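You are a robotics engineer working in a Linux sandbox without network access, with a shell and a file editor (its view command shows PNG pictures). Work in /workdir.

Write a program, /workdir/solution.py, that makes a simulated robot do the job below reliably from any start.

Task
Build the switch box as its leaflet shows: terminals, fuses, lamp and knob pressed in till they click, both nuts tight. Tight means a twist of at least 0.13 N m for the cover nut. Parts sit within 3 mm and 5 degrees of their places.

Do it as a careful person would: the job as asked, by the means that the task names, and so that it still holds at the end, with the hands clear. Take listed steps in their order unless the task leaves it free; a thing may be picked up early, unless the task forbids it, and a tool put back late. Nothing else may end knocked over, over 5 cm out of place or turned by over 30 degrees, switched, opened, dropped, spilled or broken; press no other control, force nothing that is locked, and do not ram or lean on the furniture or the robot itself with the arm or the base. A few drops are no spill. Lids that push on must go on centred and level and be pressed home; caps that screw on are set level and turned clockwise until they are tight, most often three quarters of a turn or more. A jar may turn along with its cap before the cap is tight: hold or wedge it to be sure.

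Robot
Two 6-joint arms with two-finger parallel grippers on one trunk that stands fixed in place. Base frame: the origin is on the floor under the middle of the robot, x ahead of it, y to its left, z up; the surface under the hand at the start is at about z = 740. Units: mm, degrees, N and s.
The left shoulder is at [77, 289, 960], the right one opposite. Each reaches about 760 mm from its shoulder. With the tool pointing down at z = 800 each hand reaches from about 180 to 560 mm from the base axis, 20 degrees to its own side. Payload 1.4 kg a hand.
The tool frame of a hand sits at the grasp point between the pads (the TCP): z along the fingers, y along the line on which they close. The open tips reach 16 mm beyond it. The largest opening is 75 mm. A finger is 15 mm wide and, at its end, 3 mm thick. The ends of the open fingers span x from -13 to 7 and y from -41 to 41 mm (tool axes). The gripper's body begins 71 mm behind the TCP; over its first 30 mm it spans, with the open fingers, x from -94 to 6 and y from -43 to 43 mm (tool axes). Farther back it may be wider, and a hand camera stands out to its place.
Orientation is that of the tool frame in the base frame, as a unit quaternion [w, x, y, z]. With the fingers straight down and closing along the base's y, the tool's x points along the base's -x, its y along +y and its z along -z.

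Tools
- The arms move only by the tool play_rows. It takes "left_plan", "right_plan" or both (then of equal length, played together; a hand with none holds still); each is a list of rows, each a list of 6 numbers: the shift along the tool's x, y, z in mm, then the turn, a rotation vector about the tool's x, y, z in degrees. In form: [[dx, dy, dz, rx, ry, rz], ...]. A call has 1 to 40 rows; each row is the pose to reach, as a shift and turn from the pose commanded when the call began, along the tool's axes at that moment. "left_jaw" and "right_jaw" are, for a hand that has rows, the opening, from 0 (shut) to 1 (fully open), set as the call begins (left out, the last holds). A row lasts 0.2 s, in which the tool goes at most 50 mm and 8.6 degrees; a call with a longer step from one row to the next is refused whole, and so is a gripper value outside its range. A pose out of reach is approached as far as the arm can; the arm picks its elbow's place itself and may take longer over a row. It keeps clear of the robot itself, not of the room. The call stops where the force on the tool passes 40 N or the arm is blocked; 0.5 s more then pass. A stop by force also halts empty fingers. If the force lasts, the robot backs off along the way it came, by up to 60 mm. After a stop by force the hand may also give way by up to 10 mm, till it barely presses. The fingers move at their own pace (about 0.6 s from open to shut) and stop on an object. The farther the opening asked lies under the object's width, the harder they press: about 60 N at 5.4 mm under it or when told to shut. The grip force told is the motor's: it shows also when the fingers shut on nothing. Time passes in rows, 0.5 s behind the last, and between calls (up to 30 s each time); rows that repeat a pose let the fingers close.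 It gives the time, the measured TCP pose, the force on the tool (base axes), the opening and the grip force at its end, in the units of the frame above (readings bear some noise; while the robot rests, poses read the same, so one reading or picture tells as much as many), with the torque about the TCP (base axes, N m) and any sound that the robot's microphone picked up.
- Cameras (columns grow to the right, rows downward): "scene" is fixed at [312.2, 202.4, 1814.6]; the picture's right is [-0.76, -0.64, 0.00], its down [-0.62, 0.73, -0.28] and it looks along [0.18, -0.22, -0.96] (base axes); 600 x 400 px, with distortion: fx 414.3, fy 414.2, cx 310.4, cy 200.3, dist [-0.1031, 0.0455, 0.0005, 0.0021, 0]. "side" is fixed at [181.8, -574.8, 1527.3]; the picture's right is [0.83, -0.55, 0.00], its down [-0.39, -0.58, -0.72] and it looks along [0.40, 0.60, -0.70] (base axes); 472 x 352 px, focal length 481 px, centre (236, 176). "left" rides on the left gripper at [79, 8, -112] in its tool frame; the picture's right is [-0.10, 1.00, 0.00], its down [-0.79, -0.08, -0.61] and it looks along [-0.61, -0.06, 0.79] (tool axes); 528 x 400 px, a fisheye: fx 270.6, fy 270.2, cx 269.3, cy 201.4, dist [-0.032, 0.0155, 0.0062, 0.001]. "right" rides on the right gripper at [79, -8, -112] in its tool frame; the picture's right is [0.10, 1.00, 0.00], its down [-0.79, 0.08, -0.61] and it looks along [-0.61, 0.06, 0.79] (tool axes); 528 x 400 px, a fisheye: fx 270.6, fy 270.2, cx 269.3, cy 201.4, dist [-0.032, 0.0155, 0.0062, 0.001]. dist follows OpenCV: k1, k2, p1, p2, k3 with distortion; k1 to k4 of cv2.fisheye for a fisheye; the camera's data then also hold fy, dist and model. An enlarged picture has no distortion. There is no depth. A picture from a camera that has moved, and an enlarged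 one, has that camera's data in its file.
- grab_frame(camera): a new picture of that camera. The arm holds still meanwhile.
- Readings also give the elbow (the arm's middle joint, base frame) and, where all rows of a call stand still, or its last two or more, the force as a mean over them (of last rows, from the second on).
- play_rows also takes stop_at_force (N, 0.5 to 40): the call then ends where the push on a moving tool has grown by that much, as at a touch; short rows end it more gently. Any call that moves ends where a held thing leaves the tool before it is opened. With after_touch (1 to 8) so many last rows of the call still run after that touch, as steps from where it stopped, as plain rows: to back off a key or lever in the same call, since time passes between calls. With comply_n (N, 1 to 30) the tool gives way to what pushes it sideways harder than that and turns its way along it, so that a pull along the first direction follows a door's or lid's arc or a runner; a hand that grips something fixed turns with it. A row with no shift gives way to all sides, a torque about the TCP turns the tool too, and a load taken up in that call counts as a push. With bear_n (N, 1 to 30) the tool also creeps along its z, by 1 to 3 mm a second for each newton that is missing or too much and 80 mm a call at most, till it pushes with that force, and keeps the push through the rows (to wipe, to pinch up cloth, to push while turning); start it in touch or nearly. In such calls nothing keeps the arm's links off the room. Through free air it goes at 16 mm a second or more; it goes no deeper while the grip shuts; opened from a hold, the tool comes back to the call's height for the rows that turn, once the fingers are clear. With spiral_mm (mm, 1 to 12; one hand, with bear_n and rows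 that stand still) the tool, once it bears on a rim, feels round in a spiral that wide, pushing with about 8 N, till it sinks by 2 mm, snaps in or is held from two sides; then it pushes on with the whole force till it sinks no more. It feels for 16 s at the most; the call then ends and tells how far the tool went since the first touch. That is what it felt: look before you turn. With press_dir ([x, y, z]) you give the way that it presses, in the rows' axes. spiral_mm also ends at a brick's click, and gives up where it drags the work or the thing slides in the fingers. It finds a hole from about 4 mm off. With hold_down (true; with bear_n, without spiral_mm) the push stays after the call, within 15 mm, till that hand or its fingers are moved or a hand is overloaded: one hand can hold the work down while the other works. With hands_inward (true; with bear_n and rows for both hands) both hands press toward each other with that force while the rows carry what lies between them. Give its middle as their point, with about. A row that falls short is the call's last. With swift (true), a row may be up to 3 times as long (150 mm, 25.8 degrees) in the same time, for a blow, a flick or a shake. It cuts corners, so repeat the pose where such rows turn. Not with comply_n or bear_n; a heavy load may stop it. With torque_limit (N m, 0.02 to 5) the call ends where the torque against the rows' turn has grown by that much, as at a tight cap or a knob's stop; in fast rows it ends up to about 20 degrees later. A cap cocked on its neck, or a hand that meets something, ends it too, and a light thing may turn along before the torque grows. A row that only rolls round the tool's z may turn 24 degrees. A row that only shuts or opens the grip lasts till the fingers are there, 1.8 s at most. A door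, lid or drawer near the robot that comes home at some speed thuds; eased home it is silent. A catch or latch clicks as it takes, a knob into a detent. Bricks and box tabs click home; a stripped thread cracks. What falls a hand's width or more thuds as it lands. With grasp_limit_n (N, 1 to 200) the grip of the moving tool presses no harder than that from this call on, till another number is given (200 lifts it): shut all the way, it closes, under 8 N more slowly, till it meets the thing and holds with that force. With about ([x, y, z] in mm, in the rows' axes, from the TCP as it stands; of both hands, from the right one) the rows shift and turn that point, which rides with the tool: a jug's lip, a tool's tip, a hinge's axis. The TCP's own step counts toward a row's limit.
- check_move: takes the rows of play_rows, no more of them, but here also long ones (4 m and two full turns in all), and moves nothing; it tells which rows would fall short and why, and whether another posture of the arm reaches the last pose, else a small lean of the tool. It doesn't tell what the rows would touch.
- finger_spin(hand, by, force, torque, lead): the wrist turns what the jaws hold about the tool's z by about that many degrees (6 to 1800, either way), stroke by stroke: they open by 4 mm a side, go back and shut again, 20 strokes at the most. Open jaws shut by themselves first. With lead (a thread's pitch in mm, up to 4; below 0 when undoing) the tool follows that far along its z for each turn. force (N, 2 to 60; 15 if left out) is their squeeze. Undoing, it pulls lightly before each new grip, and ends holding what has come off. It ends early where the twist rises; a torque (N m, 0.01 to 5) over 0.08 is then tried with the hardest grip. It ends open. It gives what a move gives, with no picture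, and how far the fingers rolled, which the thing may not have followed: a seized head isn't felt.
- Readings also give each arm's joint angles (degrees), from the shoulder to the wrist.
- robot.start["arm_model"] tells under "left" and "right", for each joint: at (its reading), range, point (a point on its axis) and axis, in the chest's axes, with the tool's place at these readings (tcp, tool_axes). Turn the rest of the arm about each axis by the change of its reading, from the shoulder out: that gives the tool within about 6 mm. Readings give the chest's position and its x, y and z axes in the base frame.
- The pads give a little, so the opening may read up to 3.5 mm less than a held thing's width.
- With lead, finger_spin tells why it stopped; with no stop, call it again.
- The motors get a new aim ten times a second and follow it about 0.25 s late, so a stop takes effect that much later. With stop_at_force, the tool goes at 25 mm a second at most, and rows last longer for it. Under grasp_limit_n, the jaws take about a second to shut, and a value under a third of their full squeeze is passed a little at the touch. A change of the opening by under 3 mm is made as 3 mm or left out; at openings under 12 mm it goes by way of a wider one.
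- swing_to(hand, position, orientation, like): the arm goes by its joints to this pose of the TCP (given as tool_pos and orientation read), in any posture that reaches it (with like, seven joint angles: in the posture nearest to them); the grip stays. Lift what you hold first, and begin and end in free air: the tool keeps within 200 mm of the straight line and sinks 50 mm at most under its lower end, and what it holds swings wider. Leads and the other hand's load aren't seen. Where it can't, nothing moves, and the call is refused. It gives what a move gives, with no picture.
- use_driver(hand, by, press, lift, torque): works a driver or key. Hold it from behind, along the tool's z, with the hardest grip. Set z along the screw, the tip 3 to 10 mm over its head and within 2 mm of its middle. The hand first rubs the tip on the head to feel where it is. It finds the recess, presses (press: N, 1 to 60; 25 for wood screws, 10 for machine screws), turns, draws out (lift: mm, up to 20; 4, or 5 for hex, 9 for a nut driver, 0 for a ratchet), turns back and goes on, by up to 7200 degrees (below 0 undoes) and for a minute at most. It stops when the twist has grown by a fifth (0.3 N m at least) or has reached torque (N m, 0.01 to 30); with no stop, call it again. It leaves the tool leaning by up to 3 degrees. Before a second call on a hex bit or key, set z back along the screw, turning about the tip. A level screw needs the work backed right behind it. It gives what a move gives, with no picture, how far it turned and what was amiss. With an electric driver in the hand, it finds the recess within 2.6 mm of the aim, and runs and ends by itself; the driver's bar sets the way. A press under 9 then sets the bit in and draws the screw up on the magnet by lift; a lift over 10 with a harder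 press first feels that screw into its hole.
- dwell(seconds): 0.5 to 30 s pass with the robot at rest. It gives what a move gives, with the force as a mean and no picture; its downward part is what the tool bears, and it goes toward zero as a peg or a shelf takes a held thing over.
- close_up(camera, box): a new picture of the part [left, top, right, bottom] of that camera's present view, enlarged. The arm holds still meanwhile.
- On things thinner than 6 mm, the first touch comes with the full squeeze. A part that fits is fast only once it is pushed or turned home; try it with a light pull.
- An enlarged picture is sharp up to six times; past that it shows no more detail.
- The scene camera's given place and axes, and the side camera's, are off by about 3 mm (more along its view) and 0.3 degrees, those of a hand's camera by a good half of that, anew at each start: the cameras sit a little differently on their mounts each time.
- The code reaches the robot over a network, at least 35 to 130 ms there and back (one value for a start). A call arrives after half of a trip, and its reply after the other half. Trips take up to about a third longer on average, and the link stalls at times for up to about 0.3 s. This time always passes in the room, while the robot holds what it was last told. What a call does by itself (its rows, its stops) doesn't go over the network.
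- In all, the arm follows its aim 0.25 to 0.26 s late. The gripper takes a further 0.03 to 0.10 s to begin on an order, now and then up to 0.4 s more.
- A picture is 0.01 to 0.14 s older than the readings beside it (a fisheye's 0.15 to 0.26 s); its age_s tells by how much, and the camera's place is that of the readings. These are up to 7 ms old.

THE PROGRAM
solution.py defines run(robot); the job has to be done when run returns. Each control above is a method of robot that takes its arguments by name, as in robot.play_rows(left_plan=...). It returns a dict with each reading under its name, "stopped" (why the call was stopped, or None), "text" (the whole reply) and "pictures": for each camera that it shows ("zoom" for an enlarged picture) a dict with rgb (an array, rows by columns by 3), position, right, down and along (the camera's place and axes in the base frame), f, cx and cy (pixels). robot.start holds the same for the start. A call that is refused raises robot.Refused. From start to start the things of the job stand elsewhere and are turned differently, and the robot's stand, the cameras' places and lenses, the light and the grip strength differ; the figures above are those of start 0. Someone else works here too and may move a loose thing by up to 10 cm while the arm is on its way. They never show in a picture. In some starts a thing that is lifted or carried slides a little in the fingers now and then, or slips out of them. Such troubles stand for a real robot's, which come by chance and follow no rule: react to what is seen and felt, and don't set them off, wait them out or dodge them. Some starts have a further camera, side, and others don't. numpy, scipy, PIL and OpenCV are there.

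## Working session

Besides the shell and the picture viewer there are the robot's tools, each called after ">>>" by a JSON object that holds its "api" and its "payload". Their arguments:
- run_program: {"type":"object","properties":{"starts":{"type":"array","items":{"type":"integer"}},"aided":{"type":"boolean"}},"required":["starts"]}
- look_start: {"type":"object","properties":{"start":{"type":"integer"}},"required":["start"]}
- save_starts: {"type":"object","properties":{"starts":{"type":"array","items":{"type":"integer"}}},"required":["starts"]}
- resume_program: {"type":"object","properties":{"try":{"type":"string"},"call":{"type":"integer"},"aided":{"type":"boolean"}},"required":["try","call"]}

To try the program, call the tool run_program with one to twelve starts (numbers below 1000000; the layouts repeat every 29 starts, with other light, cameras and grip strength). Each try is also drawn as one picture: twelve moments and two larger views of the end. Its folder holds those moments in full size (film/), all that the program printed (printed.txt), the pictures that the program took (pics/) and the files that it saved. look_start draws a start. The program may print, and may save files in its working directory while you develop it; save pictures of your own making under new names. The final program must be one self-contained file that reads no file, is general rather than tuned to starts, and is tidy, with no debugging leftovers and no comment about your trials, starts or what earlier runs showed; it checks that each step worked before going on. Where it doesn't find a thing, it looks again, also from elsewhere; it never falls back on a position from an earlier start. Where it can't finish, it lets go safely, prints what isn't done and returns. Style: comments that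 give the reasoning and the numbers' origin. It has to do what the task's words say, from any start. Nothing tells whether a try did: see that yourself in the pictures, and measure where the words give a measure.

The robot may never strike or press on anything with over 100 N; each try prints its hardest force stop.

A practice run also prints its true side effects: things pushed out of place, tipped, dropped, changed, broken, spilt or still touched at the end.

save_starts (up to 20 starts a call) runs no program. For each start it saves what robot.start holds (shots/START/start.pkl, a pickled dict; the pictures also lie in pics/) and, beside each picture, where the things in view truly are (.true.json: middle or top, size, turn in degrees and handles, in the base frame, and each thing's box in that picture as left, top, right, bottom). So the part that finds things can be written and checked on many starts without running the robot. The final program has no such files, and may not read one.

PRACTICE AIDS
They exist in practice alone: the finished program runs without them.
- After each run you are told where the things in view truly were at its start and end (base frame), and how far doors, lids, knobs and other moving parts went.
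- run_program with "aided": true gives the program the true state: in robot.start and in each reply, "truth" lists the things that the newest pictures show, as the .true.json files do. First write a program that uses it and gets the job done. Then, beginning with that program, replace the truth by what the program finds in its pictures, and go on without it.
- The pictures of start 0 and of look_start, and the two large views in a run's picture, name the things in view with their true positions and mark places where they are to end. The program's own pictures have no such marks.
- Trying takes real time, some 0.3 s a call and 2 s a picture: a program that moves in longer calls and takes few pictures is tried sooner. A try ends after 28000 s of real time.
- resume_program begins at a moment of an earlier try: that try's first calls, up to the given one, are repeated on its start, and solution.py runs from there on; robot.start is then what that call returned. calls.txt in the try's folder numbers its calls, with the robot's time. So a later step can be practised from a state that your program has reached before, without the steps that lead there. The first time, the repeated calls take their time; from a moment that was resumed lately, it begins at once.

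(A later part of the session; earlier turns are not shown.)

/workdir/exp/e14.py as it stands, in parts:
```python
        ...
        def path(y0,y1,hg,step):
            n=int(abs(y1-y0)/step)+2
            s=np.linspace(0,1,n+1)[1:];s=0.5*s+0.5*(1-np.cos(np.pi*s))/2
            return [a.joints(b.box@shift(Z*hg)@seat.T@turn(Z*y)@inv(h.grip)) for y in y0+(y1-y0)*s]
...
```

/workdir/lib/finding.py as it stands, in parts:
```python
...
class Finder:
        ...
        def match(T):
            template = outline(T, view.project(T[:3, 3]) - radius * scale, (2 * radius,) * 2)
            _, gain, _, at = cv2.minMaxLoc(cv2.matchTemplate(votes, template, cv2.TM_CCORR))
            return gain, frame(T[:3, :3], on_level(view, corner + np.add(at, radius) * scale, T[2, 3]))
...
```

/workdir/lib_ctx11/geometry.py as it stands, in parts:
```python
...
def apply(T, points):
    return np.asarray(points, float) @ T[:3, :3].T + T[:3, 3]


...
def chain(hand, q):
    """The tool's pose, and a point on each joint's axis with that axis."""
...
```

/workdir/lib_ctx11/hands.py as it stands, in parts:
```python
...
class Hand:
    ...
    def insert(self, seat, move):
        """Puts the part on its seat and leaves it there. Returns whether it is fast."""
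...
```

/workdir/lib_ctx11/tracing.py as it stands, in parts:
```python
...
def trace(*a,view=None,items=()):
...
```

```bash
cd /workdir; grep -n -B3 -e "meet something" runs/037_start62/trace.txt runs/037_start45/trace.txt | grep -e play -e "at grasp" | cut -c1-260; grep -n -B1 "at grasp" runs/037_start62/trace.txt runs/037_start45/trace.txt | head -0; python3 - <<'E'
import re,glob,sys,numpy as np
sys.path.insert(0,'lib')
from geometry import *
np.set_printoptions(precision=0,suppress=True,linewidth=200)
rows=[]
for f in sorted(glob.glob('runs/03[4-7]*/trace.txt')):
    for l in open(f):
        m=re.match(r'\[(\d+) \d+s\]\s+play (\w) \d+ \[([^]]*)\] \[([^]]*)\]',l)
        if m:
            q=np.array(m.group(3).split(),float);d=np.array(m.group(4).split(),float);h='left' if m.group(2)=='l' else 'right'
            T,P,A=chain(h,q);cam=apply(T,[79,0,-112])
            if cam[0]<235 and abs(cam[1])<280 or P[4][0]<260 and abs(P[4][1])<280: rows.append((f[5:16],m.group(1),h,q,d,cam,P[4]))
for r in rows: print(*r)
E
```

```text
runs/037_start62/trace.txt-350-[125 357s]     play l 3 [-67.32  49.16  86.47  15.09  36.7   52.5 ] [-2.09  4.27 -0.2  -2.2   0.04  0.14] [ 1.  -1.5  0.9] 54.00  
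runs/037_start62/trace.txt-352-[125 357s] at grasp [-15.41  -5.12 -25.28   1.53   0.01  -1.27] 
runs/037_start62/trace.txt-532-[155 429s]     play r 3 [ 42.79  20.02 153.52 -24.39 -37.1  -44.3 ] [ 2.74  1.75 -0.14  0.7   0.06 -0.83] [-1.1 -1.4  1.3] 54.00  
runs/037_start62/trace.txt-534-[155 429s] at grasp [-7.81 10.02 -2.97 -0.03  0.01  2.06] 
runs/037_start62/trace.txt-883-[212 578s]     play l 3 [ -77.57   68.6    52.11   48.11   34.01 -101.4 ] [-0.66  4.82 -0.11 -1.89 -1.59  0.04] [0.2 3.9 1.2] 54.30  
runs/037_start62/trace.txt-885-[212 578s] at grasp [ -6.01   4.53 -35.95   2.25   1.19  -0.62] 
runs/037_start62/trace.txt-1062-[242 644s]     play l 3 [ -77.46   69.18   52.19   46.5    34.01 -101.4 ] [-0.86  4.22 -0.09 -0.05 -1.29  0.03] [-1.   5.2  1.5] 54.30  
runs/037_start62/trace.txt-1064-[242 644s] at grasp [ -7.55   6.81 -30.77   2.84   1.33  -0.67] 
runs/037_start45/trace.txt-1218-[317 987s]     play r 3 [ 72.69  67.42  53.38  41.27 -53.59 -71.91] [ 0.02  2.09 -0.16 -0.11  1.18  0.46] [0.4 0.7 0.5] 26.90  
runs/037_start45/trace.txt-1220-[317 987s] at grasp [-1.91 -1.48 -8.05 -1.13  0.22 -0.36] 
runs/037_start45/trace.txt-1382-[345 1053s]     play r 3 [ 73.1   65.73  52.64  43.63 -53.9  -73.19] [ 0.66  3.91 -0.1  -1.41 -0.07  0.05] [0.2 0.6 1.8] 26.90  
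runs/037_start45/trace.txt-1384-[345 1053s] at grasp [ -3.89  -2.73 -24.44  -2.04   0.66   0.27] 
034_start85 432 left [-66.  34. 111.  34.  33. -80.] [-2.  2.  1.  1.  1. -3.] [319.  47. 959.] [209. -27. 940.]
034_start85 433 left [-67.  36. 111.  34.  33. -82.] [-0.  1.  1.  0.  1. -1.] [314.  39. 950.] [199. -28. 928.]
034_start85 435 left [-67.  42. 112.  27.  33. -82.] [-0.  1. -0.  0.  1.  1.] [313.  40. 911.] [198. -27. 890.]
034_start85 436 left [-67.  44. 112.  25.  33. -82.] [-0.  1. -1. -0.  1.  0.] [313.  38. 897.] [199. -29. 875.]
034_start85 437 left [-67.  44. 112.  25.  33. -82.] [-0.  1. -1.  0.  1.  0.] [313.  38. 897.] [199. -29. 875.]
034_start85 438 left [-67.  35. 111.  34.  34. -82.] [ 0. -2. -0.  0.  0. -0.] [316.  39. 953.] [202. -29. 931.]
034_start85 439 left [-61.  41.  93.  43.  51.  62.] [ 1.  2. -4.  1.  4. 27.] [213. -32. 838.] [260. -64. 959.]
034_start85 713 left [-61.  52.  63.  61.  34.  90.] [-0.  1. -1. -0.  1.  0.] [ 233. -162.  886.] [ 292. -121.  999.]
034_start85 715 left [-62.  55.  67.  54.  34.  90.] [-0.  2.  0. -0.  1.  0.] [ 229. -166.  846.] [ 288. -125.  960.]
034_start85 716 left [-62.  56.  68.  52.  34.  90.] [-0.  2.  0. -0.  1.  0.] [ 228. -165.  830.] [ 288. -124.  944.]
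034_start85 717 left [-62.  56.  68.  52.  34.  90.] [-0.  2.  0. -0.  1.  0.] [ 228. -165.  830.] [ 288. -124.  944.]
034_start85 718 left [-62.  52.  63.  61.  34.  90.] [-0. -2. -1.  0.  0. -0.] [ 228. -164.  885.] [ 288. -124.  998.]
035_start68 186 right [ 57.  33. 117.  26. -45.  94.] [ 0.  1.  1.  0. -1.  0.] [356. -77. 974.] [249. -11. 926.]
035_start68 188 right [ 56.  41. 117.  17. -44.  93.] [-0.  1. -1. -0.  1. -0.] [358. -78. 925.] [251. -11. 879.]
035_start68 189 right [ 57.  42. 117.  17. -45.  93.] [-0.  2. -0.  0.  1. -0.] [357. -76. 923.] [250. -11. 874.]
035_start68 190 right [ 57.  42. 117.  17. -45.  93.] [-0. -0. -0.  0.  0.  0.] [357. -76. 923.] [250. -10. 874.]
035_start68 191 right [ 57.  42. 117.  17. -45.  93.] [-0. -0. -0.  0.  0.  0.] [357. -76. 923.] [250. -10. 874.]
035_start68 192 right [ 56.  33. 116.  27. -45.  94.] [-0. -1. -1.  1.  0.  0.] [358. -77. 980.] [252. -11. 931.]
036_start36 146 right [ 64.  48.  88.  48. -45.  85.] [ 0.  2.  0.  0. -1.  0.] [356.  21. 979.] [247.  82. 930.]
036_start36 148 right [ 64.  54.  88.  40. -45.  85.] [ 0.  1. -1. -0. -1. -0.] [356.  23. 932.] [248.  86. 884.]
036_start36 149 right [ 64.  55.  88.  40. -45.  85.] [ 0.  1. -0. -0.  0.  0.] [356.  22. 925.] [247.  84. 876.]
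036_start36 150 right [ 64.  55.  88.  40. -45.  85.] [ 0. -0. -0.  0.  0. -0.] [356.  22. 925.] [248.  84. 877.]
036_start36 151 right [ 64.  55.  88.  40. -45.  85.] [ 0. -0. -0. -0.  0.  0.] [356.  22. 926.] [247.  84. 877.]
036_start36 152 right [ 64.  48.  87.  48. -45.  85.] [-0. -2. -0.  0.  0.  0.] [359.  22. 980.] [250.  84. 931.]
036_start42 499 left [-64.  54.  60.  52.  38.  73.] [-0.  2.  0. -0.  1.  0.] [ 224. -169.  879.] [ 280. -149.  999.]
036_start42 501 left [-64.  58.  65.  44.  38.  73.] [-0.  1.  0. -0.  1.  0.] [ 223. -166.  827.] [ 280. -148.  948.]
036_start42 502 left [-64.  59.  66.  42.  38.  73.] [-0.  2.  0. -0.  1.  0.] [ 223. -166.  816.] [ 279. -148.  937.]
036_start42 503 left [-64.  59.  66.  42.  38.  72.] [ 0. -0. -0.  0. -1. -0.] [ 225. -165.  817.] [ 282. -147.  938.]
036_start42 504 left [-64.  59.  66.  42.  38.  72.] [ 0. -0. -0. -0. -1. -0.] [ 224. -164.  817.] [ 282. -146.  938.]
036_start42 505 left [-64.  55.  61.  52.  38.  72.] [ 0. -2. -0.  0. -0. -0.] [ 223. -162.  868.] [ 282. -146.  987.]
037_start30 57 right [ 56.  34. 113.  30. -46.  97.] [ 0.  1. -1.  0. -1.  1.] [367. -64. 979.] [257.  -7. 928.]
037_start30 59 right [ 57.  43. 115.  19. -47.  97.] [ 0.  1.  0. -0. -1. -1.] [362. -63. 929.] [253.  -5. 876.]
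037_start30 60 right [ 57.  44. 115.  19. -47.  97.] [ 0.  1. -0. -0. -0. -0.] [362. -63. 925.] [253.  -6. 872.]
037_start30 61 right [ 57.  44. 115.  19. -47.  97.] [ 0. -0. -0. -0. -0. -0.] [363. -64. 925.] [254.  -6. 872.]
037_start30 62 right [ 57.  44. 115.  19. -47.  97.] [ 0. -0. -0. -0. -0. -0.] [363. -64. 925.] [254.  -6. 872.]
037_start30 63 right [ 56.  34. 114.  30. -47.  97.] [-0. -2. -0.  0. -0.  0.] [364. -64. 980.] [255.  -6. 927.]
037_start30 449 right [ 33.   8. 140.   6. -10. -14.] [ 0.  1.  1. -1. -1. -0.] [ 208. -181.  875.] [ 287. -154.  980.]
037_start30 451 right [ 33.  16. 143.  -6. -10. -14.] [ 0.  1.  0. -1. -0. -0.] [ 207. -180.  833.] [ 285. -152.  939.]
037_start30 452 right [ 33.  19. 144. -10. -10. -14.] [ 0.  1.  0. -1.  0. -0.] [ 206. -180.  820.] [ 284. -153.  926.]
037_start30 453 right [ 33.  19. 144. -10. -10. -14.] [ 0.  1.  0. -1.  0. -0.] [ 206. -180.  820.] [ 284. -153.  925.]
037_start30 454 right [ 33.   7. 141.   5. -10. -14.] [-0. -1. -1.  1.  0.  1.] [ 207. -180.  875.] [ 284. -154.  981.]
037_start45 52 left [-65.  61.  72.  50.  40. -77.] [-0.  1.  0. -1.  1. -0.] [362. -47. 931.] [ 259. -124.  893.]
037_start45 53 left [-65.  63.  72.  48.  41. -77.] [-0.  1. -1. -0.  1.  0.] [362. -48. 915.] [ 258. -125.  877.]
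037_start45 54 left [-65.  63.  72.  48.  41. -77.] [-0.  1. -1. -0.  1.  0.] [362. -48. 915.] [ 258. -125.  877.]
037_start45 94 right [ 70.  62.  60.  76. -27.  50.] [ 0.  1. -1.  0. -1.  1.] [297.  32. 954.] [221. 141. 935.]
037_start45 96 right [ 70.  68.  59.  73. -28.  50.] [ 0.  1.  0. -1. -1. -0.] [295.  37. 915.] [218. 146. 894.]
037_start45 97 right [ 70.  68.  59.  73. -28.  50.] [ 0. -0. -0.  1. -1. -0.] [295.  37. 917.] [218. 145. 894.]
037_start45 98 right [ 70.  68.  59.  74. -28.  50.] [ 0. -0. -0.  0. -0.  0.] [296.  36. 918.] [219. 143. 894.]
037_start45 99 right [ 70.  69.  60.  71. -28.  50.] [ 0.  1.  1. -0. -0.  0.] [295.  35. 900.] [218. 143. 878.]
037_start45 100 right [ 70.  69.  59.  71. -28.  50.] [ 0.  1.  1. -1. -0.  0.] [295.  35. 900.] [219. 143. 877.]
037_start45 101 right [ 70.  63.  59.  78. -28.  50.] [-0. -2. -0.  0. -0.  0.] [298.  34. 953.] [221. 142. 929.]
037_start45 102 right [ 64.  58.  57.  67. -52. -83.] [ -1.  -2.  -0.  -2.  -3. -12.] [235. 133. 846.] [272. 139. 975.]
037_start45 309 right [ 73.  62.  53.  46. -54. -73.] [ 0.  1. -1. -1. -1. -0.] [193. 213. 829.] [215. 200. 961.]
037_start45 311 right [ 73.  65.  52.  46. -54. -73.] [ 1.  3. -2. -1.  1. -1.] [191. 212. 810.] [215. 203. 942.]
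037_start45 312 right [ 73.  65.  53.  45. -54. -73.] [ 0.  2. -1. -0.  1. -0.] [193. 214. 809.] [216. 203. 941.]
037_start45 313 right [ 73.  65.  53.  44. -54. -72.] [ 0.  2. -1.  0.  1. -0.] [193. 212. 806.] [216. 202. 938.]
037_start45 314 right [ 73.  65.  54.  44. -54. -72.] [-0.  2. -0. -1.  1.  1.] [193. 212. 806.] [216. 202. 938.]
037_start45 315 right [ 73.  67.  53.  43. -54. -72.] [ 0.  3. -3.  0.  1. -1.] [191. 213. 786.] [215. 204. 918.]
037_start45 316 right [ 73.  67.  53.  41. -54. -72.] [ 0.  2. -1.  0.  1. -0.] [193. 215. 785.] [217. 204. 917.]
037_start45 317 right [ 73.  67.  53.  41. -54. -72.] [ 0.  2. -0. -0.  1.  0.] [193. 214. 785.] [217. 204. 917.]
037_start45 318 right [ 73.  67.  55.  41. -54. -72.] [ 0.  0. -1.  0.  0. -0.] [193. 210. 782.] [217. 201. 914.]
037_start45 319 right [ 72.  60.  55.  46. -54. -71.] [-0. -0. -2.  1. -0.  0.] [196. 206. 844.] [217. 195. 976.]
037_start45 337 right [ 73.  62.  53.  47. -54. -73.] [ 0.  1. -0. -1. -1. -0.] [191. 213. 830.] [213. 201. 962.]
037_start45 339 right [ 73.  63.  53.  45. -54. -73.] [ 1.  5. -3.  0.  1. -0.] [192. 217. 827.] [213. 202. 959.]
037_start45 340 right [ 73.  63.  53.  45. -54. -73.] [ 0.  4. -0. -1.  2.  1.] [193. 216. 826.] [215. 201. 957.]
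037_start45 341 right [ 73.  63.  54.  45. -54. -73.] [ 0.  4. -1. -1.  2.  0.] [193. 212. 822.] [215. 200. 954.]
037_start45 342 right [ 73.  63.  54.  45. -54. -72.] [ 0.  3. -0. -2.  2.  1.] [193. 212. 821.] [216. 200. 953.]
037_start45 343 right [ 73.  66.  52.  44. -54. -73.] [ 0.  5. -2. -0.  1. -0.] [192. 218. 803.] [215. 205. 935.]
037_start45 344 right [ 73.  66.  53.  44. -54. -73.] [ 1.  4. -0. -1. -0.  0.] [191. 218. 803.] [213. 205. 935.]
037_start45 345 right [ 73.  66.  53.  44. -54. -73.] [ 1.  4. -0. -1. -0.  0.] [191. 217. 803.] [213. 205. 935.]
037_start45 346 right [ 73.  64.  53.  44. -54. -73.] [ 0.  1. -1. -0. -0. -0.] [194. 218. 812.] [216. 203. 944.]
037_start45 347 right [ 73.  55.  56.  46. -55. -73.] [ 0.  1. -0.  0. -0.  0.] [197. 216. 884.] [ 213.  193. 1016.]
037_start45 369 right [ 74.  52.  89.  -9. -11.  50.] [ 0.  1. -1.  0. -1. -0.] [282. 110. 833.] [190. 164. 916.]
037_start45 370 right [ 74.  45.  88.  -1. -10.  50.] [-0. -2. -1.  1.  1.  0.] [285. 108. 889.] [194. 162. 972.]
037_start45 389 left [-20.  11. 131.  22.   9.  33.] [-0.  1.  0. -1.  0.  0.] [234. 176. 900.] [330. 201. 990.]
037_start45 391 left [-21.  18. 134.  12.  10.  33.] [-0.  1.  0. -0.  0.  0.] [234. 174. 860.] [331. 198. 950.]
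037_start45 392 left [-21.  21. 135.   9.   9.  33.] [-0.  1.  1. -1. -1.  0.] [233. 172. 845.] [331. 197. 935.]
037_start45 393 left [-21.  21. 135.   9.   9.  33.] [-0.  1.  1. -1. -1.  0.] [233. 173. 845.] [331. 197. 935.]
037_start45 394 left [-21.  11. 131.  22.   9.  33.] [-0. -1. -1.  1. -0.  0.] [233. 172. 901.] [330. 197. 991.]
037_start50 62 left [-65.  52.  80.  52.  44. -84.] [-0.  1. -1.  0.  1. -0.] [357. -45. 981.] [ 246. -106.  934.]
037_start50 64 left [-66.  58.  80.  44.  45. -83.] [-0.  1.  1. -1.  1.  0.] [350. -49. 929.] [ 241. -110.  880.]
037_start50 65 left [-66.  59.  80.  44.  45. -83.] [-0.  1. -0. -0.  0.  0.] [350. -49. 926.] [ 240. -109.  877.]
037_start50 66 left [-66.  59.  80.  44.  45. -83.] [-0. -0. -0. -0. -0.  0.] [350. -49. 927.] [ 241. -109.  877.]
037_start50 67 left [-66.  59.  80.  44.  45. -83.] [-0. -0. -0.  0. -0.  0.] [350. -49. 927.] [ 241. -109.  877.]
037_start50 68 left [-66.  52.  79.  52.  45. -84.] [ 0. -2. -1.  0. -0. -0.] [353. -47. 982.] [ 243. -108.  933.]
037_start50 103 right [ 66.  62.  61.  65. -43.  87.] [ 0.  1. -1.  0. -1.  0.] [375.  87. 976.] [259. 139. 931.]
037_start50 105 right [ 66.  68.  60.  59. -44.  86.] [ 0.  1. -0. -1. -1. -0.] [374.  88. 929.] [259. 142. 883.]
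037_start50 106 right [ 66.  68.  60.  59. -43.  87.] [ 0.  1. -0. -0. -0. -0.] [374.  88. 922.] [260. 141. 877.]
037_start50 107 right [ 66.  68.  60.  59. -44.  86.] [ 0. -0. -0. -0. -0. -0.] [374.  87. 923.] [260. 141. 877.]
037_start53 65 right [ 67.  57.  66.  57. -35.  81.] [ 0.  1.  0. -0. -1. -1.] [362.  70. 970.] [250. 139. 944.]
037_start53 67 right [ 67.  62.  68.  52. -35.  80.] [ 0.  1.  0. -1. -1. -0.] [358.  71. 927.] [246. 140. 900.]
037_start53 68 right [ 67.  62.  68.  52. -35.  80.] [ 0. -2. -0. -1.  1.  1.] [359.  71. 928.] [247. 140. 902.]
037_start53 69 right [ 67.  63.  68.  50. -35.  80.] [ 0.  2. -1. -0. -1. -1.] [359.  72. 915.] [246. 141. 888.]
037_start53 70 right [ 67.  64.  68.  50. -36.  80.] [ 0.  2. -1. -0. -1. -1.] [358.  72. 915.] [246. 141. 888.]
037_start53 71 right [ 67.  58.  66.  57. -36.  81.] [ 0. -2. -1.  1. -1.  0.] [359.  72. 968.] [247. 141. 942.]
037_start53 88 right [ 55.  23. 134.  26. -35.  78.] [ 0.  1.  0. -1. -1.  0.] [ 309. -172.  953.] [216. -78. 927.]
037_start53 90 right [ 55.  32. 135.  17. -35.  78.] [ 0.  1.  0. -1. -1.  1.] [ 307. -171.  912.] [214. -78. 886.]
037_start53 91 right [ 55.  35. 134.  13. -35.  78.] [ 0.  1. -0. -0. -1.  1.] [ 308. -169.  898.] [215. -75. 871.]
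037_start53 92 right [ 55.  35. 134.  14. -36.  78.] [ 0. -0. -0.  0. -1. -1.] [ 308. -170.  898.] [215. -76. 871.]
037_start53 93 right [ 55.  35. 134.  14. -35.  78.] [ 0. -0. -0.  0. -1. -0.] [ 308. -170.  898.] [215. -76. 871.]
037_start53 94 right [ 55.  23. 133.  26. -36.  78.] [-0. -1. -1.  1. -1.  0.] [ 310. -170.  956.] [217. -76. 929.]
037_start53 95 right [ 42.  27. 118.  43. -51. -67.] [ -4.   2.  -6.   5.  -5. -40.] [ 229. -106.  842.] [296. -84. 956.]
037_start53 137 right [ 68.  60.  64.  60. -45.  77.] [ 0.  1. -1.  1. -1.  1.] [343.  79. 978.] [237. 146. 931.]
037_start53 572 right [ 42.  21. 140.  25. -34.  74.] [ 0.  1.  0. -0. -1.  1.] [ 303. -254.  948.] [ 241. -138.  922.]
037_start53 574 right [ 42.  30. 141.  17. -34.  74.] [ 0.  1.  0. -0. -1.  1.] [ 303. -252.  911.] [ 239. -136.  885.]
037_start53 575 right [ 42.  28. 141.  16. -35.  74.] [ 0. -1. -0. -1. -1.  0.] [ 305. -251.  916.] [ 241. -135.  891.]
037_start53 576 right [ 42.  33. 140.  12. -35.  74.] [ 0.  1. -1. -1. -0. -0.] [ 305. -250.  897.] [ 242. -134.  870.]
037_start53 577 right [ 42.  34. 140.  12. -35.  74.] [ 0.  1. -1. -1. -0. -0.] [ 305. -250.  897.] [ 242. -134.  870.]
037_start53 578 right [ 42.  20. 139.  26. -35.  74.] [-0. -1. -0.  0. -0.  0.] [ 307. -249.  954.] [ 245. -133.  927.]
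037_start62 65 right [ 62.  51.  89.  40. -36.  88.] [ 0.  1.  1. -1. -1.  0.] [372.  15. 929.] [257.  79. 900.]
037_start62 66 right [ 63.  53.  90.  37. -37.  88.] [ 0.  1.  0. -0. -1.  0.] [370.  14. 913.] [255.  77. 883.]
037_start62 67 right [ 63.  53.  90.  37. -37.  88.] [ 0.  1. -0. -0. -1.  0.] [370.  14. 913.] [255.  77. 883.]
037_start62 68 right [ 62.  46.  89.  46. -37.  89.] [-0. -2. -1.  0. -1.  0.] [373.  12. 967.] [258.  75. 937.]
037_start62 117 left [-68.  45.  85.  22.  35.  52.] [-2.  2. -1. -1.  1.  1.] [ 186. -133.  848.] [ 237. -134.  972.]
037_start62 119 left [-68.  47.  86.  19.  36.  53.] [-2.  5.  1. -3.  2.  1.] [ 189. -137.  828.] [ 238. -135.  953.]
037_start62 120 left [-68.  47.  85.  18.  36.  53.] [-2.  4. -0. -2.  0.  1.] [ 190. -138.  828.] [ 239. -135.  953.]
037_start62 121 left [-68.  47.  85.  18.  36.  53.] [-2.  4. -0. -2.  0.  1.] [ 190. -138.  828.] [ 239. -135.  953.]
037_start62 122 left [-68.  47.  85.  18.  36.  52.] [-2.  4. -0. -2.  0.  1.] [ 191. -137.  828.] [ 240. -135.  953.]
037_start62 123 left [-67.  49.  86.  16.  37.  53.] [-2.  5. -1. -3.  1.  1.] [ 191. -137.  810.] [ 240. -134.  935.]
037_start62 124 left [-67.  49.  86.  15.  37.  53.] [-2.  4. -0. -2.  0.  0.] [ 192. -138.  810.] [ 241. -134.  935.]
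037_start62 125 left [-67.  49.  86.  15.  37.  52.] [-2.  4. -0. -2.  0.  0.] [ 193. -137.  809.] [ 241. -134.  935.]
037_start62 126 left [-65.  47.  87.  16.  37.  52.] [-2.  2. -0. -1.  0.  0.] [ 210. -134.  826.] [ 257. -126.  952.]
037_start62 127 left [-63.  39.  81.  28.  36.  51.] [-2.  1.  1. -2.  0.  0.] [ 228. -124.  904.] [ 274. -116. 1030.]
037_start62 147 right [ 42.   4. 150.  -4. -35. -44.] [ 3.  1.  2. -2. -2. -1.] [ 192. -132.  840.] [ 239. -141.  966.]
037_start62 149 right [ 43.  15. 152. -19. -37. -44.] [ 3.  2.  2. -2. -1. -1.] [ 192. -129.  799.] [ 236. -138.  926.]
037_start62 150 right [ 43.  15. 152. -19. -37. -44.] [ 3.  2. -0.  1. -0. -1.] [ 192. -129.  799.] [ 236. -139.  926.]
037_start62 151 right [ 43.  15. 152. -19. -37. -44.] [ 3.  2. -0.  1.  0. -1.] [ 192. -129.  799.] [ 236. -138.  926.]
037_start62 152 right [ 43.  15. 152. -18. -37. -44.] [ 3.  2. -0.  0.  0. -1.] [ 190. -131.  799.] [ 235. -139.  925.]
037_start62 153 right [ 43.  20. 154. -25. -37. -44.] [ 3.  2.  1. -1. -1. -1.] [ 191. -131.  781.] [ 233. -140.  908.]
037_start62 154 right [ 43.  20. 154. -24. -37. -44.] [ 3.  2. -0.  1. -0. -1.] [ 189. -132.  781.] [ 233. -140.  908.]
037_start62 155 right [ 43.  20. 154. -24. -37. -44.] [ 3.  2. -0.  1.  0. -1.] [ 189. -132.  781.] [ 233. -140.  908.]
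037_start62 156 right [ 41.  20. 153. -24. -37. -44.] [ 2.  0. -0. -0.  0. -0.] [ 196. -137.  782.] [ 239. -146.  909.]
037_start62 157 right [ 38.   3. 150.  -6. -37. -43.] [ 2. -0. -0.  1.  1. -0.] [ 208. -138.  845.] [ 247. -152.  973.]
037_start62 181 left [-72.  49. 100. -15.   8. -49.] [-0.  1. -1.  1.  1.  0.] [284. -70. 814.] [ 198. -126.  901.]
037_start62 182 left [-72.  41. 100.  -6.   7. -49.] [ 0. -2. -1.  1. -0. -0.] [286. -67. 867.] [ 201. -125.  954.]
037_start62 204 left [ -77.   66.   52.   52.   33. -101.] [-1.  1. -0. -1.  1. -0.] [ 305. -198.  958.] [ 173. -206.  935.]
037_start62 206 left [ -77.   66.   52.   51.   33. -101.] [-1.  6. -1. -3.  1. -1.] [ 305. -198.  954.] [ 173. -207.  930.]
037_start62 207 left [ -77.   66.   52.   51.   33. -101.] [-1.  5. -0. -3.  0. -1.] [ 305. -199.  953.] [ 173. -207.  930.]
037_start62 208 left [ -77.   66.   52.   51.   33. -101.] [-1.  5. -0. -3.  0. -1.] [ 305. -199.  954.] [ 173. -207.  930.]
037_start62 209 left [ -77.   66.   52.   51.   33. -102.] [-1.  5. -0. -2.  0. -1.] [ 305. -199.  953.] [ 173. -208.  929.]
037_start62 210 left [ -78.   69.   52.   48.   34. -101.] [-1.  5. -1. -2. -0. -1.] [ 304. -200.  938.] [ 172. -209.  911.]
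037_start62 211 left [ -78.   69.   52.   48.   34. -101.] [-1.  5. -0. -2. -2.  0.] [ 304. -200.  938.] [ 172. -209.  911.]
037_start62 212 left [ -78.   69.   52.   48.   34. -101.] [-1.  5. -0. -2. -2.  0.] [ 304. -200.  937.] [ 172. -209.  910.]
037_start62 234 left [ -77.   65.   53.   51.   33. -101.] [-1.  2. -2. -0.  1. -1.] [ 305. -195.  959.] [ 173. -204.  935.]
037_start62 236 left [ -77.   68.   53.   48.   33. -102.] [-1.  4. -2. -1.  1. -0.] [ 305. -199.  938.] [ 173. -207.  914.]
037_start62 237 left [ -77.   68.   53.   48.   33. -102.] [-1.  3. -0. -1.  0. -1.] [ 305. -199.  938.] [ 173. -208.  914.]
037_start62 238 left [ -77.   68.   53.   48.   33. -102.] [-1.  3. -0. -1.  0. -0.] [ 306. -200.  938.] [ 174. -208.  914.]
037_start62 239 left [ -77.   68.   53.   48.   33. -102.] [-1.  3. -0. -0.  0. -0.] [ 306. -200.  938.] [ 174. -208.  914.]
037_start62 240 left [ -77.   69.   52.   46.   34. -101.] [-1.  4. -1. -1. -0.  0.] [ 305. -200.  932.] [ 174. -210.  905.]
037_start62 241 left [ -77.   69.   52.   46.   34. -101.] [-1.  4. -0. -0. -1.  0.] [ 305. -201.  932.] [ 173. -210.  905.]
037_start62 242 left [ -77.   69.   52.   46.   34. -101.] [-1.  4. -0. -0. -1.  0.] [ 305. -201.  932.] [ 173. -210.  905.]
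037_start62 243 left [ -77.   68.   52.   46.   36. -101.] [-0.  1. -0.  0. -1. -0.] [ 307. -199.  944.] [ 176. -211.  913.]
037_start62 244 left [ -77.   59.   53.   50.   38. -101.] [-0.  1. -1.  1. -1. -1.] [ 303. -190. 1029.] [ 175. -206.  991.]
037_start62 269 left [-61.  53.  82.  12.  -2.  61.] [-6. -6.  9. -4.  3.  5.] [ 192. -158.  849.] [ 298. -125.  924.]
037_start62 292 right [ 21.  16. 128.  37.  -1. -12.] [ 0.  1.  1. -1. -1. -0.] [ 205. -219.  925.] [ 327. -198.  980.]
037_start62 294 right [ 21.  22. 131.  28.  -2. -12.] [ 1.  1.  0. -0. -1. -0.] [ 204. -217.  888.] [ 325. -196.  942.]
037_start62 295 right [ 21.  25. 132.  24.  -2. -12.] [ 0.  1.  0. -0. -1. -0.] [ 203. -218.  869.] [ 324. -197.  924.]
037_start62 296 right [ 21.  25. 132.  24.  -2. -12.] [ 0.  1.  0. -0. -1. -0.] [ 203. -218.  869.] [ 324. -196.  924.]
037_start62 297 right [ 21.  15. 128.  37.  -2. -12.] [ 0. -1. -1.  0. -1. -0.] [ 204. -217.  927.] [ 324. -197.  983.]
037_start62 312 right [ 59.  43.  88.  47. -53. -55.] [ -1.  -2.   1.   0.  -5. -33.] [229.  19. 848.] [278.  68. 963.]
037_start62 354 right [ 64.  48.  87.  47. -46.  86.] [ 1.  1.  0.  1. -1. -0.] [358.  23. 979.] [249.  84. 929.]
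037_start62 659 left [ -70.   47.   87.   44.   32. -116.] [-0.  1.  1. -1.  1. -1.] [ 339. -119.  955.] [ 206. -110.  940.]
037_start62 661 left [ -70.   52.   86.   40.   32. -116.] [ 0.  1. -1. -0.  1. -0.] [ 342. -122.  918.] [ 209. -112.  904.]
037_start62 662 left [ -70.   53.   86.   40.   32. -116.] [ 0.  1. -0. -0.  1.  0.] [ 341. -122.  915.] [ 208. -112.  900.]
037_start62 663 left [ -70.   55.   85.   38.   32. -116.] [ 0.  1. -1. -0. -1.  0.] [ 344. -123.  900.] [ 210. -114.  887.]
037_start62 664 left [ -70.   55.   85.   38.   32. -116.] [ 0.  1. -1. -0. -1.  0.] [ 344. -124.  900.] [ 211. -115.  886.]
037_start62 665 left [ -70.   48.   86.   44.   32. -116.] [ 0. -2.  1.  0.  1.  0.] [ 344. -119.  953.] [ 210. -111.  938.]
```

```bash
cd /workdir; cat runs/038_start67/printed.txt | cut -c1-250 | head -60; tail -22 runs/038_start67/trace.txt | cut -c1-330; cat lib/devtools.py | head -50
```

```text
14 2 lead 111.0 [ 1.5  1.1  2.4  0.3 -0.8  0.4] [-1.7 -0.8 10.2] []
18 2 lead 140.0 [ 1.3  1.   2.4  0.3 -0.7  0.3] [-0.6  0.1  9.7] []
22 2 lead 168.0 [ 1.6  0.8  2.6  0.2 -0.8  0.3] [-1.5 -1.4  9.4] []
26 2 lead 196.0 [ 1.5  0.6  2.7  0.2 -0.8  0.3] [ 0.3 -0.3  9.9] []
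30 stopped in row 7 (right hand): the arm was blocked; the commanded pose is now the measured one
30 2 lead 221.0 [ 1.9  1.1  4.5  0.3 -0.8  0.2] [-2.9 -0.6 11.5] ['heard: snap']
34 stopped in row 7 (right hand): the arm was blocked; the commanded pose is now the measured one
34 2 lead 247.0 [ 1.6  1.1  4.6  0.5 -0.8 -0.3] [-6.9 -2.5 12.7] ['heard: snap']
34 stopped in row 7 (right hand): the arm was blocked; the commanded pose is now the measured one
34 4 lead 245.0 [ 1.9  1.1  4.9  0.4 -0.8 -0.2] [-3.5 -1.7 12.8] ['heard: snap']
time_s: 133.9
left_tool_pos: [196.0, 462.4, 1062.5]
left_orientation: [0.137, -0.418, 0.896, 0.064]
left_force: [-0.1, -0.4, 0.1]
left_wrist_torque: [0.02, 0.01, 0.02]
left_gripper_width: 74.9
left_gripper_force: 0.1
left_joint angles: [-50.0, -16.1, 0.0, 98.7, 80.0, 90.0, 0.1]
left_elbow: [26.1, 259.0, 1213.8]
right_tool_pos: [534.5, -16.3, 793.9]
right_orientation: [-0.355, 0.65, -0.593, -0.317]
right_force: [-3.5, -1.7, 12.8]
right_wrist_torque: [0.02, -0.11, -0.07]
right_gripper_width: 38.9
right_gripper_force: 55.5
right_joint angles: [19.8, 56.7, 0.0, 75.1, 20.2, 38.3, -61.6]
right_elbow: [285.9, -218.8, 1105.0]
right joints allow a turn about the tool's z of: [180.0, -50.0]
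chest position: [-0.2, -0.1, 960.0]
chest axes: [[1.0, 0.0, 0.0002], [0.0, 1.0, 0.0], [-0.0002, 0.0, 1.0]]
stops so far: 3
[59 95s] grip green terminal 38.90 82 0.82 0.21 [-0.31 -0.05  0.27 -0.02 -0.14  0.41]  #18
[59 95s]   settle 0 [-0.95 -0.68 -0.43 -0.19 -0.02  0.32] 
[60 96s]     play r 3 [19.81 54.24 75.77 19.69 51.71 60.1 ] [ 0.12 -0.11  0.09 -0.2  -0.   -0.51] [-0.2 -0.7  0.1] 38.90  
[60 96s]   settle 1 [-0.2  -0.7  -0.69 -0.19 -0.3   0.51] 
[61 99s]     play r 5 [19.73 55.37 75.87 19.48 51.81 60.2 ] [ 0.07  1.45 -0.17  0.17 -0.11 -0.14] [-5.3 -1.5  1.8] 38.90  
[61 99s] landed [0. 0. 0.] [ 1.06 -0.08 -3.89 -0.07 -0.8   0.54] [-5.3 -1.5  1.8] [19.73 55.37 75.87 19.48 51.81 60.2 ] 
[62 103s]     play r 4 [19.71 56.03 75.73 19.42 51.3  60.6 ] [ 0.03  4.08  2.05  3.57 -4.28  0.28] [0.  0.1 8.9] 38.90  
[62 103s] press 8 [ 1.37  1.15  1.94  0.35 -0.85  0.46] [0.  0.1 8.9] [] 
[63 109s]     play r 7 [19.81 56.08 75.77 19.38 51.4  60.7 ] [-0.07  4.03  2.01  3.61 -4.38  0.18] [-1.7 -0.8 10.2] 38.90  
[64 115s]     play r 9 [19.77 56.09 75.79 19.3  51.5  60.8 ] [-0.03  4.02  1.99  3.69 -4.47  0.08] [-0.6  0.1  9.7] 38.90  
[65 121s]     play r 9 [19.76 56.12 75.8  19.29 51.68 60.8 ] [-0.02  3.98  1.99  3.7  -4.66  0.08] [-1.5 -1.4  9.4] 38.90  
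[66 129s]     play r 11 [19.71 56.19 75.7  19.31 51.71 60.8 ] [ 0.03  3.92  2.08  3.68 -4.68  0.08] [ 0.3 -0.3  9.9] 38.90  
[67 134s]     play r 13 [19.73 56.07 76.31 19.02 51.42 60.89] [ 0.01  4.03  1.47  3.97 -4.39 -0.01] [-1.6  0.7  4.2] 38.90 stopped in row 7 (right hand): the arm was blocked; the commanded pose is now the measured one 
[68 138s]     play r 4 [19.87 56.31 75.81 19.21 51.49 60.9 ] [-0.12  3.72  1.97  3.71 -4.61 -0.01] [-2.9 -0.6 11.5] 38.90  
[69 142s]     play r 15 [19.79 56.03 76.69 18.79 51.39 60.8 ] [-0.04  4.    1.09  4.13 -4.5   0.09] [-2.3 -0.5  4. ] 38.90 stopped in row 7 (right hand): the arm was blocked; the commanded pose is now the measured one 
[70 145s]     play r 4 [19.82 56.78 74.71 20.62 51.71 61.8 ] [-0.02  3.14  3.07  2.28 -4.85 -0.9 ] [-6.9 -2.5 12.7] 38.90  
[71 149s]     play r 17 [19.75 56.19 75.64 19.74 51.7  61.59] [ 0.05  3.74  2.14  3.15 -4.84 -0.7 ] [-4.6 -2.4  3.4] 38.90 stopped in row 7 (right hand): the arm was blocked; the commanded pose is now the measured one 
[72 152s]     play r 4 [19.77 56.66 75.07 20.19 51.7  61.6 ] [-0.01  3.24  2.72  2.71 -4.69 -0.74] [-3.5 -1.7 12.8] 38.90  
[73 155s]     play r 3 [19.78 56.34 74.92 20.3  52.09 61.8 ] [-0.02  0.17  0.09 -0.15 -0.4  -0.24] [-7.7 -2.7  3.3] 38.90  
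[74 158s]     play r 1 [19.77 57.18 74.7  20.71 52.1  61.9 ] [-0.01 -0.67  0.3  -0.55 -0.41 -0.33] [-4.9 -0.4  1. ] 44.90  
[75 162s]     play r 11 [19.73 54.59 69.88 31.69 51.11 62.  ] [ 0.03 -4.58  1.21 -1.87  0.58 -0.44] [ 1.5  0.1 -1.2] 44.90  
[75 162s]   lead [  nan -4.58  1.21 -1.87   nan   nan] 0 
import sys,json,glob,pickle,time
from things import *
from PIL import Image
np.set_printoptions(precision=2,suppress=True,linewidth=200)
KINDS={'cover panel':COVER,'cable grommet':GROMMET,'cover nut':NUT,'fuse carrier':FUSE,'pilot lamp':LAMP,'fluted knob':KNOB,'grey terminal':TERMINAL,'blue terminal':TERMINAL,'green terminal':TERMINAL}
TONES={'cover panel':'pale','cable grommet':'dark','cover nut':'brass','fuse carrier':'pale','pilot lamp':'red','fluted knob':'dark','grey terminal':'pale','blue terminal':'blue','green terminal':'green'}
def truth_of(i):
    th={}
    for f in glob.glob(f'/workdir/shots/{i%29}/pics/*.true.json'):
        for t in json.load(open(f))['things']: th[(t['name'],tuple(t['centre']))]=t
    return list(th.values())
def truth_bench(th):
    c=[t for t in th if t['name']=='switch box'][0]['centre'];B=shift([c[0],c[1],752]);parts=[]
    for t in th:
        if t['name'] in KINDS:
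            k=KINDS[t['name']];T=shift(t['centre'])@turn(Z*(t['yaw']+90))@turn(X*t['tilt'])
            if k is COVER: T=shift([t['centre'][0],t['centre'][1],767])
            parts.append(Part(t['name'],k,TONES[t['name']],T))
    return Bench(parts,B,B)
class FakeRobot:
    def __init__(s,i): s.start=pickle.load(open(f'/workdir/shots/{i}/start.pkl','rb'))
def draw(view,items,scale=1,gain=1.0):
    im=np.clip(cv2.resize(view.rgb,None,fx=scale,fy=scale,interpolation=cv2.INTER_CUBIC)*gain,0,255).astype(np.uint8)
    for it in items:
        sh,T=it[:2];col=it[2] if len(it)>2 else (255,0,255)
        p,t=view.visible(sh,T)
        for u,v in (view.project(apply(T,p))+.5)*scale-.5:
            cv2.circle(im,(int(u*16),int(v*16)),10,col,-1,cv2.LINE_AA,4)
    return im
def sheet(ims,cols,name='/workdir/tmp/m.png'):
    h=max(i.shape[0] for i in ims);w=max(i.shape[1] for i in ims)
    W=np.zeros((h*((len(ims)+cols-1)//cols),w*cols,3),np.uint8)
    for i,m in enumerate(ims): W[(i//cols)*h:(i//cols)*h+m.shape[0],(i%cols)*w:(i%cols)*w+m.shape[1]]=m
    Image.fromarray(W).save(name)
def describe(m,B):
    def tl(T):
        T=T@m.grasp;return f"{'CD' if T[2,0]<0 else 'BD'}{angle(T[:3,2],-Z):.0f}"
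    e=inv(B)@m.end
    return f"{m.arm.hand[0]} w{m.width:.0f} d{m.part.kind.depths[m.index]} {tl(m.start)}>{tl(m.end)} ({m.costs[0]:.1f},{m.costs[1]:.1f})"+('' if m.last else f"@{e[0,3]:.0f},{e[1,3]:.0f},{e[2,3]:.0f}")

def load_dbg(f):
    import things
    d=pickle.load(open(f,'rb'))
    def sh(n,w=0): return gripper_shape(round(w)) if n=='gripper' else getattr(things,n) if n.isupper() else getattr(things,n.upper()).shape
    v=View(dict(rgb=d['rgb'],f=d['f'],cx=d['centre'][0]+.5,cy=d['centre'][1]+.5),d['T'],[(sh(n,w),T,g) for n,T,g,w in d['screens']])
    return d['what'],v,d['items']
```

```bash
cd /workdir; cat lib/models.py | sed -n 1,216p
```

```text
from shapes import *

# ----------------------------------------------------------------------------------------------------
# The things. All sizes were measured in enlarged pictures. The box's frame has its origin on the board
# under the box's middle; the switch is at its -x side and the rail at its +y end.
# ----------------------------------------------------------------------------------------------------

RIM, COVER_TOP, STUD_TOP, SHAFT_TOP = 42.0, 44.5, 58.0, 55.0
RAIL_X, RAIL_TOP, HOLDER_TOP = 15.95, 11.0, 18.0
SLOTS, HOLDERS, STUDS = (16.0, 33.0, 50.0), (-15.9, -45.9), (76.0, -76.0)     # their y
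NOTCH_X, NOTCH_Y, NOTCH_FLOOR = -30.0, 90.0, 20.0
SHAFT, LAMP_HOLE = (-36.0, 40.0), (-36.0, -40.0)
BOARD, BOARD_HALF = 12.0, np.array([160.0, 330.0])      # its thickness, and half its size round the box
NESTS, NEST_TOP = [(35.0, -175.0), (35.0, -235.0)], 12.0      # pairs of bars on which a fuse can stand
LAMP_RING, COVER_REST = (35.0, -295.0), (85.0, 225.0)


def box_shape():
    s = Shape(2.0)
    for m in (1, -1):
        s.block(m * 58.9, m * 56, -91.5, 91.5, 0, RIM, '')
        s.line((m * 58.9, -91.5, RIM), (m * 58.9, 91.5, RIM))
        for z in (4.3, RIM):
            s.line((m * 56, -88.5, z), (m * 56, 88.5, z))
        s.line((-56, m * 88.5, 4.3), (56, m * 88.5, 4.3))
        for z in (1.1, 3.6):        # the base plate
            s.line((-59, m * 91.6, z), (59, m * 91.6, z))
            s.line((m * 59, -91.6, z), (m * 59, 91.6, z))
        for corner, notch in ((-58.9, NOTCH_X - 11), (58.9, NOTCH_X + 11)):
            s.block(corner, notch, m * 91.5, m * 88.5, 0, RIM, '')
            for y, x in ((m * 91.5, corner), (m * 88.5, corner * 56 / 59)):
                s.line((x, y, RIM), (notch, y, RIM), (notch, y, NOTCH_FLOOR), (NOTCH_X, y, NOTCH_FLOOR))
            s.line((corner, m * 91.5, 4), (corner, m * 91.5, RIM))
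        s.block(NOTCH_X - 11, NOTCH_X + 11, m * 91.5, m * 88.5, 0, NOTCH_FLOOR, '')
    s.block(-58.9, 58.9, -91.5, 91.5, 0, 4.3, '')
    for y in STUDS:
        s.rod(0, y, 4.85, 4, RIM)
        s.paint('brass')
        s.rod(0, y, 2.85, RIM, STUD_TOP - 1, 's')
        s.circle(0, y, STUD_TOP, 1.9)
    s.rod(*SHAFT, 12.8, 4, 35.85)
    s.paint('dark')
    s.rod(*SHAFT, 3.0, 36, SHAFT_TOP - 1, 's')
    s.circle(*SHAFT, SHAFT_TOP + 0.2, 1.8)
    for y in HOLDERS:
        s.block(RAIL_X - 22.9, RAIL_X + 22.9, y - 10.85, y + 10.85, 4.6, HOLDER_TOP, 'lh', 2.0)
        for m in (1, -1):
            s.circle(RAIL_X + m * 12, y, HOLDER_TOP, 3.35)
    s.block(RAIL_X - 11, RAIL_X + 11, 4, 61.9, 4, RAIL_TOP, 'h')
    s.paint('brass')
    for y in 7.5 + 17 * np.arange(4):       # the dividers between the terminals' slots
        s.prism([(y - 0.65, RAIL_TOP), (y + 0.65, RAIL_TOP), (y + 0.65, 17), (y, 19.1), (y - 0.65, 17)],
                0, RAIL_X - 11, RAIL_X + 11, '')
        s.paint('dark')
        s.line((RAIL_X - 11, y, 19.1), (RAIL_X + 11, y, 19.1))
        for m in (1, -1):
            s.line(*[(RAIL_X + x, y + m * 0.65, z) for x, z in ((-11, 17), (-11, RAIL_TOP), (11, RAIL_TOP), (11, 17))])
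    return s.done()


def fixtures_shape():
    """What stands fixed on the board beside the box."""
    s = Shape(1.5)
    for (x, y), m in itertools.product(NESTS, (1, -1)):
        s.block(x - 21, x + 21, y + m * 4.5, y + m * 11.5, 0, NEST_TOP)
    for a in range(0, 360, 45):
        s.prism([np.add(LAMP_RING, rot(Z * b)[:2, 0] * r) for b, r in ((a, 9), (a, 12.5), (a + 45, 12.5), (a + 45, 9))],
                2, 0, 11.5, '')
    s.block(*np.add(np.repeat(COVER_REST, 2), (-58, 58, -70, 70)), 0, NEST_TOP, '')
    return s.done()


def ground_shape():
    """The board and the table under it."""
    s = Shape(8.0)
    s.block(*np.c_[-BOARD_HALF, BOARD_HALF].ravel(), -BOARD, 0, 'h')
    s.block(-600, 600, -900, 900, -BOARD - 50, -BOARD, '')
    return s.done()


def surroundings_shape():
    """Room that is left to other things: all behind the board, and a low layer off its ends."""
    s = Shape(8.0)
    x, y = BOARD_HALF
    s.block(x + 35, 600, -900, 900, -BOARD, 300, '')
    for m in (1, -1):
        s.block(-x - 40, 600, m * (y + 60), m * 900, -BOARD, 30, '')
    return s.done()


# A part's frame has its origin in the part's middle and stands as the part does in the finished box.
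def terminal_shape():
    s = Shape(1.3)
    s.soft_block((-20, -7, -8), (20, 7, 14), 0.8)
    for m in (1, -1):
        s.prism([(m * 20, -8), (m * 20, -14), (m * 13.4, -14), (m * 11.3, -10.9), (m * 11.3, -8)], 1, -7, 7)
        s.circle(m * 9, 0, 14.2, 3.5)
        s.line(*[(m * 20.1, y, z) for y, z in rectangle(-4, 4, -3, 5) + [(-4, -3)]])
    return s.done()


def fuse_shape():
    s = Shape(1.3)
    s.soft_block((-21, -9, -4), (21, 9, 14), 1.5)
    for m in (1, -1):
        s.rod(m * 12, 0, 2.95, -11, -4, 'hs')
        s.paint('brass')
        s.rod(m * 12, 0, 1.3, -14, -11, 'l')
    return s.done()


def grommet_shape():
    s = Shape(1.3)
    s.block(-10.6, 10.6, -2.02, 2.02, -8.7, 12.6, '')
    for m in (1, -1):
        flange = [(m * y, z) for y, z in ((6.55, 12.6), (6.55, -12.6), (3.53, -12.6), (2.02, -9.6), (2.02, 12.6))]
        s.prism(flange, 0, -14.05, 14.05, 'lh')
        for y, z in flange[:3]:
            s.line((-14.05, y, z), (14.05, y, z))
        s.line(*[(m * x, y, 12.6) for x, y in ((14.05, 2.02), (10.6, 2.02), (10.6, -2.02), (14.05, -2.02))])
        s.line((m * 10.6, 2.02, -8.7), (m * 10.6, -2.02, -8.7))
    return s.done()


def nut_shape():
    s = Shape(1.1)
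    s.rod(0, 0, 10.72, -2.5, 7.5, ribs=0.18)
    s.rod(0, 0, 7.3, -7.5, -2.5, 'ls')
    s.circle(0, 0, 7.5, 3.15)
    s.circle(0, 0, -7.5, 3.6)
    return s.done()


def knob_shape():
    s = Shape(1.3)
    s.rod(0, 0, 13.72, -8, 3, 'ls', ribs=0.16)
    s.dome(13.1, 3, 7.9, 1.8)
    return s.done()


def lamp_shape():
    s = Shape(1.0)
    s.dome(8.92, 4.1, 16, 4.1)
    s.circle(0, 0, 4.1, 8.92)
    s.rod(0, 0, 10.9, 0, 2.5, 'ls')
    s.paint('pale')
    s.circle(0, 0, 3.15, 10.48)
    s.rod(0, 0, 7.4, -16, 0, 'ls')
    return s.done()


def cover_shape():
    """The cover's origin is in the middle of its upper face."""
    s = Shape(2.0)
    s.block(-59.95, 59.95, -92.4, 92.4, RIM - COVER_TOP, 0, 'h', 3.0)
    holes = [(0, y, 3.7) for y in STUDS] + [(45, y, 1.6) for y in (7.8, 18.8, 29.8)]
    for x, y, r in holes + [(*SHAFT, 4.1), (*LAMP_HOLE, 7.8)]:
        s.circle(x, y, 0, r)
    for x in (35.9, 41.4):          # a slot
        s.line((x, 62, 0), (x, 74, 0))
    s.block(4, 16, -30, 30, 11, 21.5, '')       # the handle
    s.paint('dark')
    for m in (1, -1):
        s.block(4.6, 15.4, m * 29.1, m * 19.2, 0, 11, 'l')
        s.paint('dark')
    return s.done()


BOX, FIXTURES, GROUND, SURROUNDINGS = box_shape(), fixtures_shape(), ground_shape(), surroundings_shape()

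# A finger is a wedge with a flat inner face. Rows: the tool's z, the x of its slanted back, its thickness.
TIP, FINGER_FRONT = 16.0, 6.5
FINGER = np.array([(TIP, -5.5, 2.6), (0, -19, 5.0), (-14, -28, 7.8), (-30, -49, 18), (-50, -94, 26), (-66, -94, 26)])
PAD = 0.4                                      # a finger's face lies this much outside the opening read


@functools.lru_cache(None)
def gripper_shape(opening):
    """The gripper as its camera sees it, with the fingers' outlines as edges."""
    s = Shape(1.0)
    for m in (1, -1):
        def out(thickness):
            return m * (opening / 2 + PAD + thickness)
        for rows in zip(FINGER[:-1], FINGER[1:]):
            s.hulls.append(np.array([(x, out(y), z) for z, back, thick in rows
                                     for x in (FINGER_FRONT, back) for y in (0, thick)]))
        s.line((-26.3, out(0), -12), (-17.5, out(0), 2), (-5.3, out(0), 15.5), (5.5, out(0), TIP))
        s.line(*[(FINGER_FRONT, out(y), z) for y, z in ((0.3, 15), (1.8, 15), (2.6, 14), (5, 0), (7.8, -14))])
    s.block(-94, FINGER_FRONT, -45, 45, -100, -60, '')
    return s.done()


def gripper_skin():
    """Points all over the shut gripper, and for each the way it goes as the fingers open."""
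    points, sides = [], []
    for z in np.r_[np.arange(TIP, -30, -3.0), np.arange(-32, -67, -6.0)]:
        back, thick = (np.interp(-z, -FINGER[:, 0], FINGER[:, k]) for k in (1, 2))
        gap = 3 if z > -30 else 8
        xs = np.linspace(back, FINGER_FRONT, int((FINGER_FRONT - back) / gap) + 2)
        ys = np.linspace(0, thick, int(thick / gap) + 2)
        for x, y, m in itertools.product(xs, ys, (1, -1)):
            if x in xs[[0, -1]] or y in ys[[0, -1]]:
                points.append((x, m * (y + PAD), z))
                sides.append(m)
    # The body, the motor and wrist behind it, the camera's rod, and the camera on either side of it.
    for box in ((-94, 6.5, -45, 45, -101, -66), (-80, -8, -36, 36, -200, -101),
                (0, 75, -14, 14, -127, -115), (74, 98, -20, 20, -133, -108)):
        grid = [np.linspace(a, b, int((b - a) / 12) + 2) for a, b in zip(box[::2], box[1::2])]
        shell = [p for p in itertools.product(*grid) if any(v in g[[0, -1]] for v, g in zip(p, grid))]
        points += shell
        sides += [0] * len(shell)
    return np.array(points), np.outer(sides, Y / 2)


SKIN, SKIN_OPENING = gripper_skin()
SKIN_HULL = SKIN[ConvexHull(SKIN).vertices]
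```

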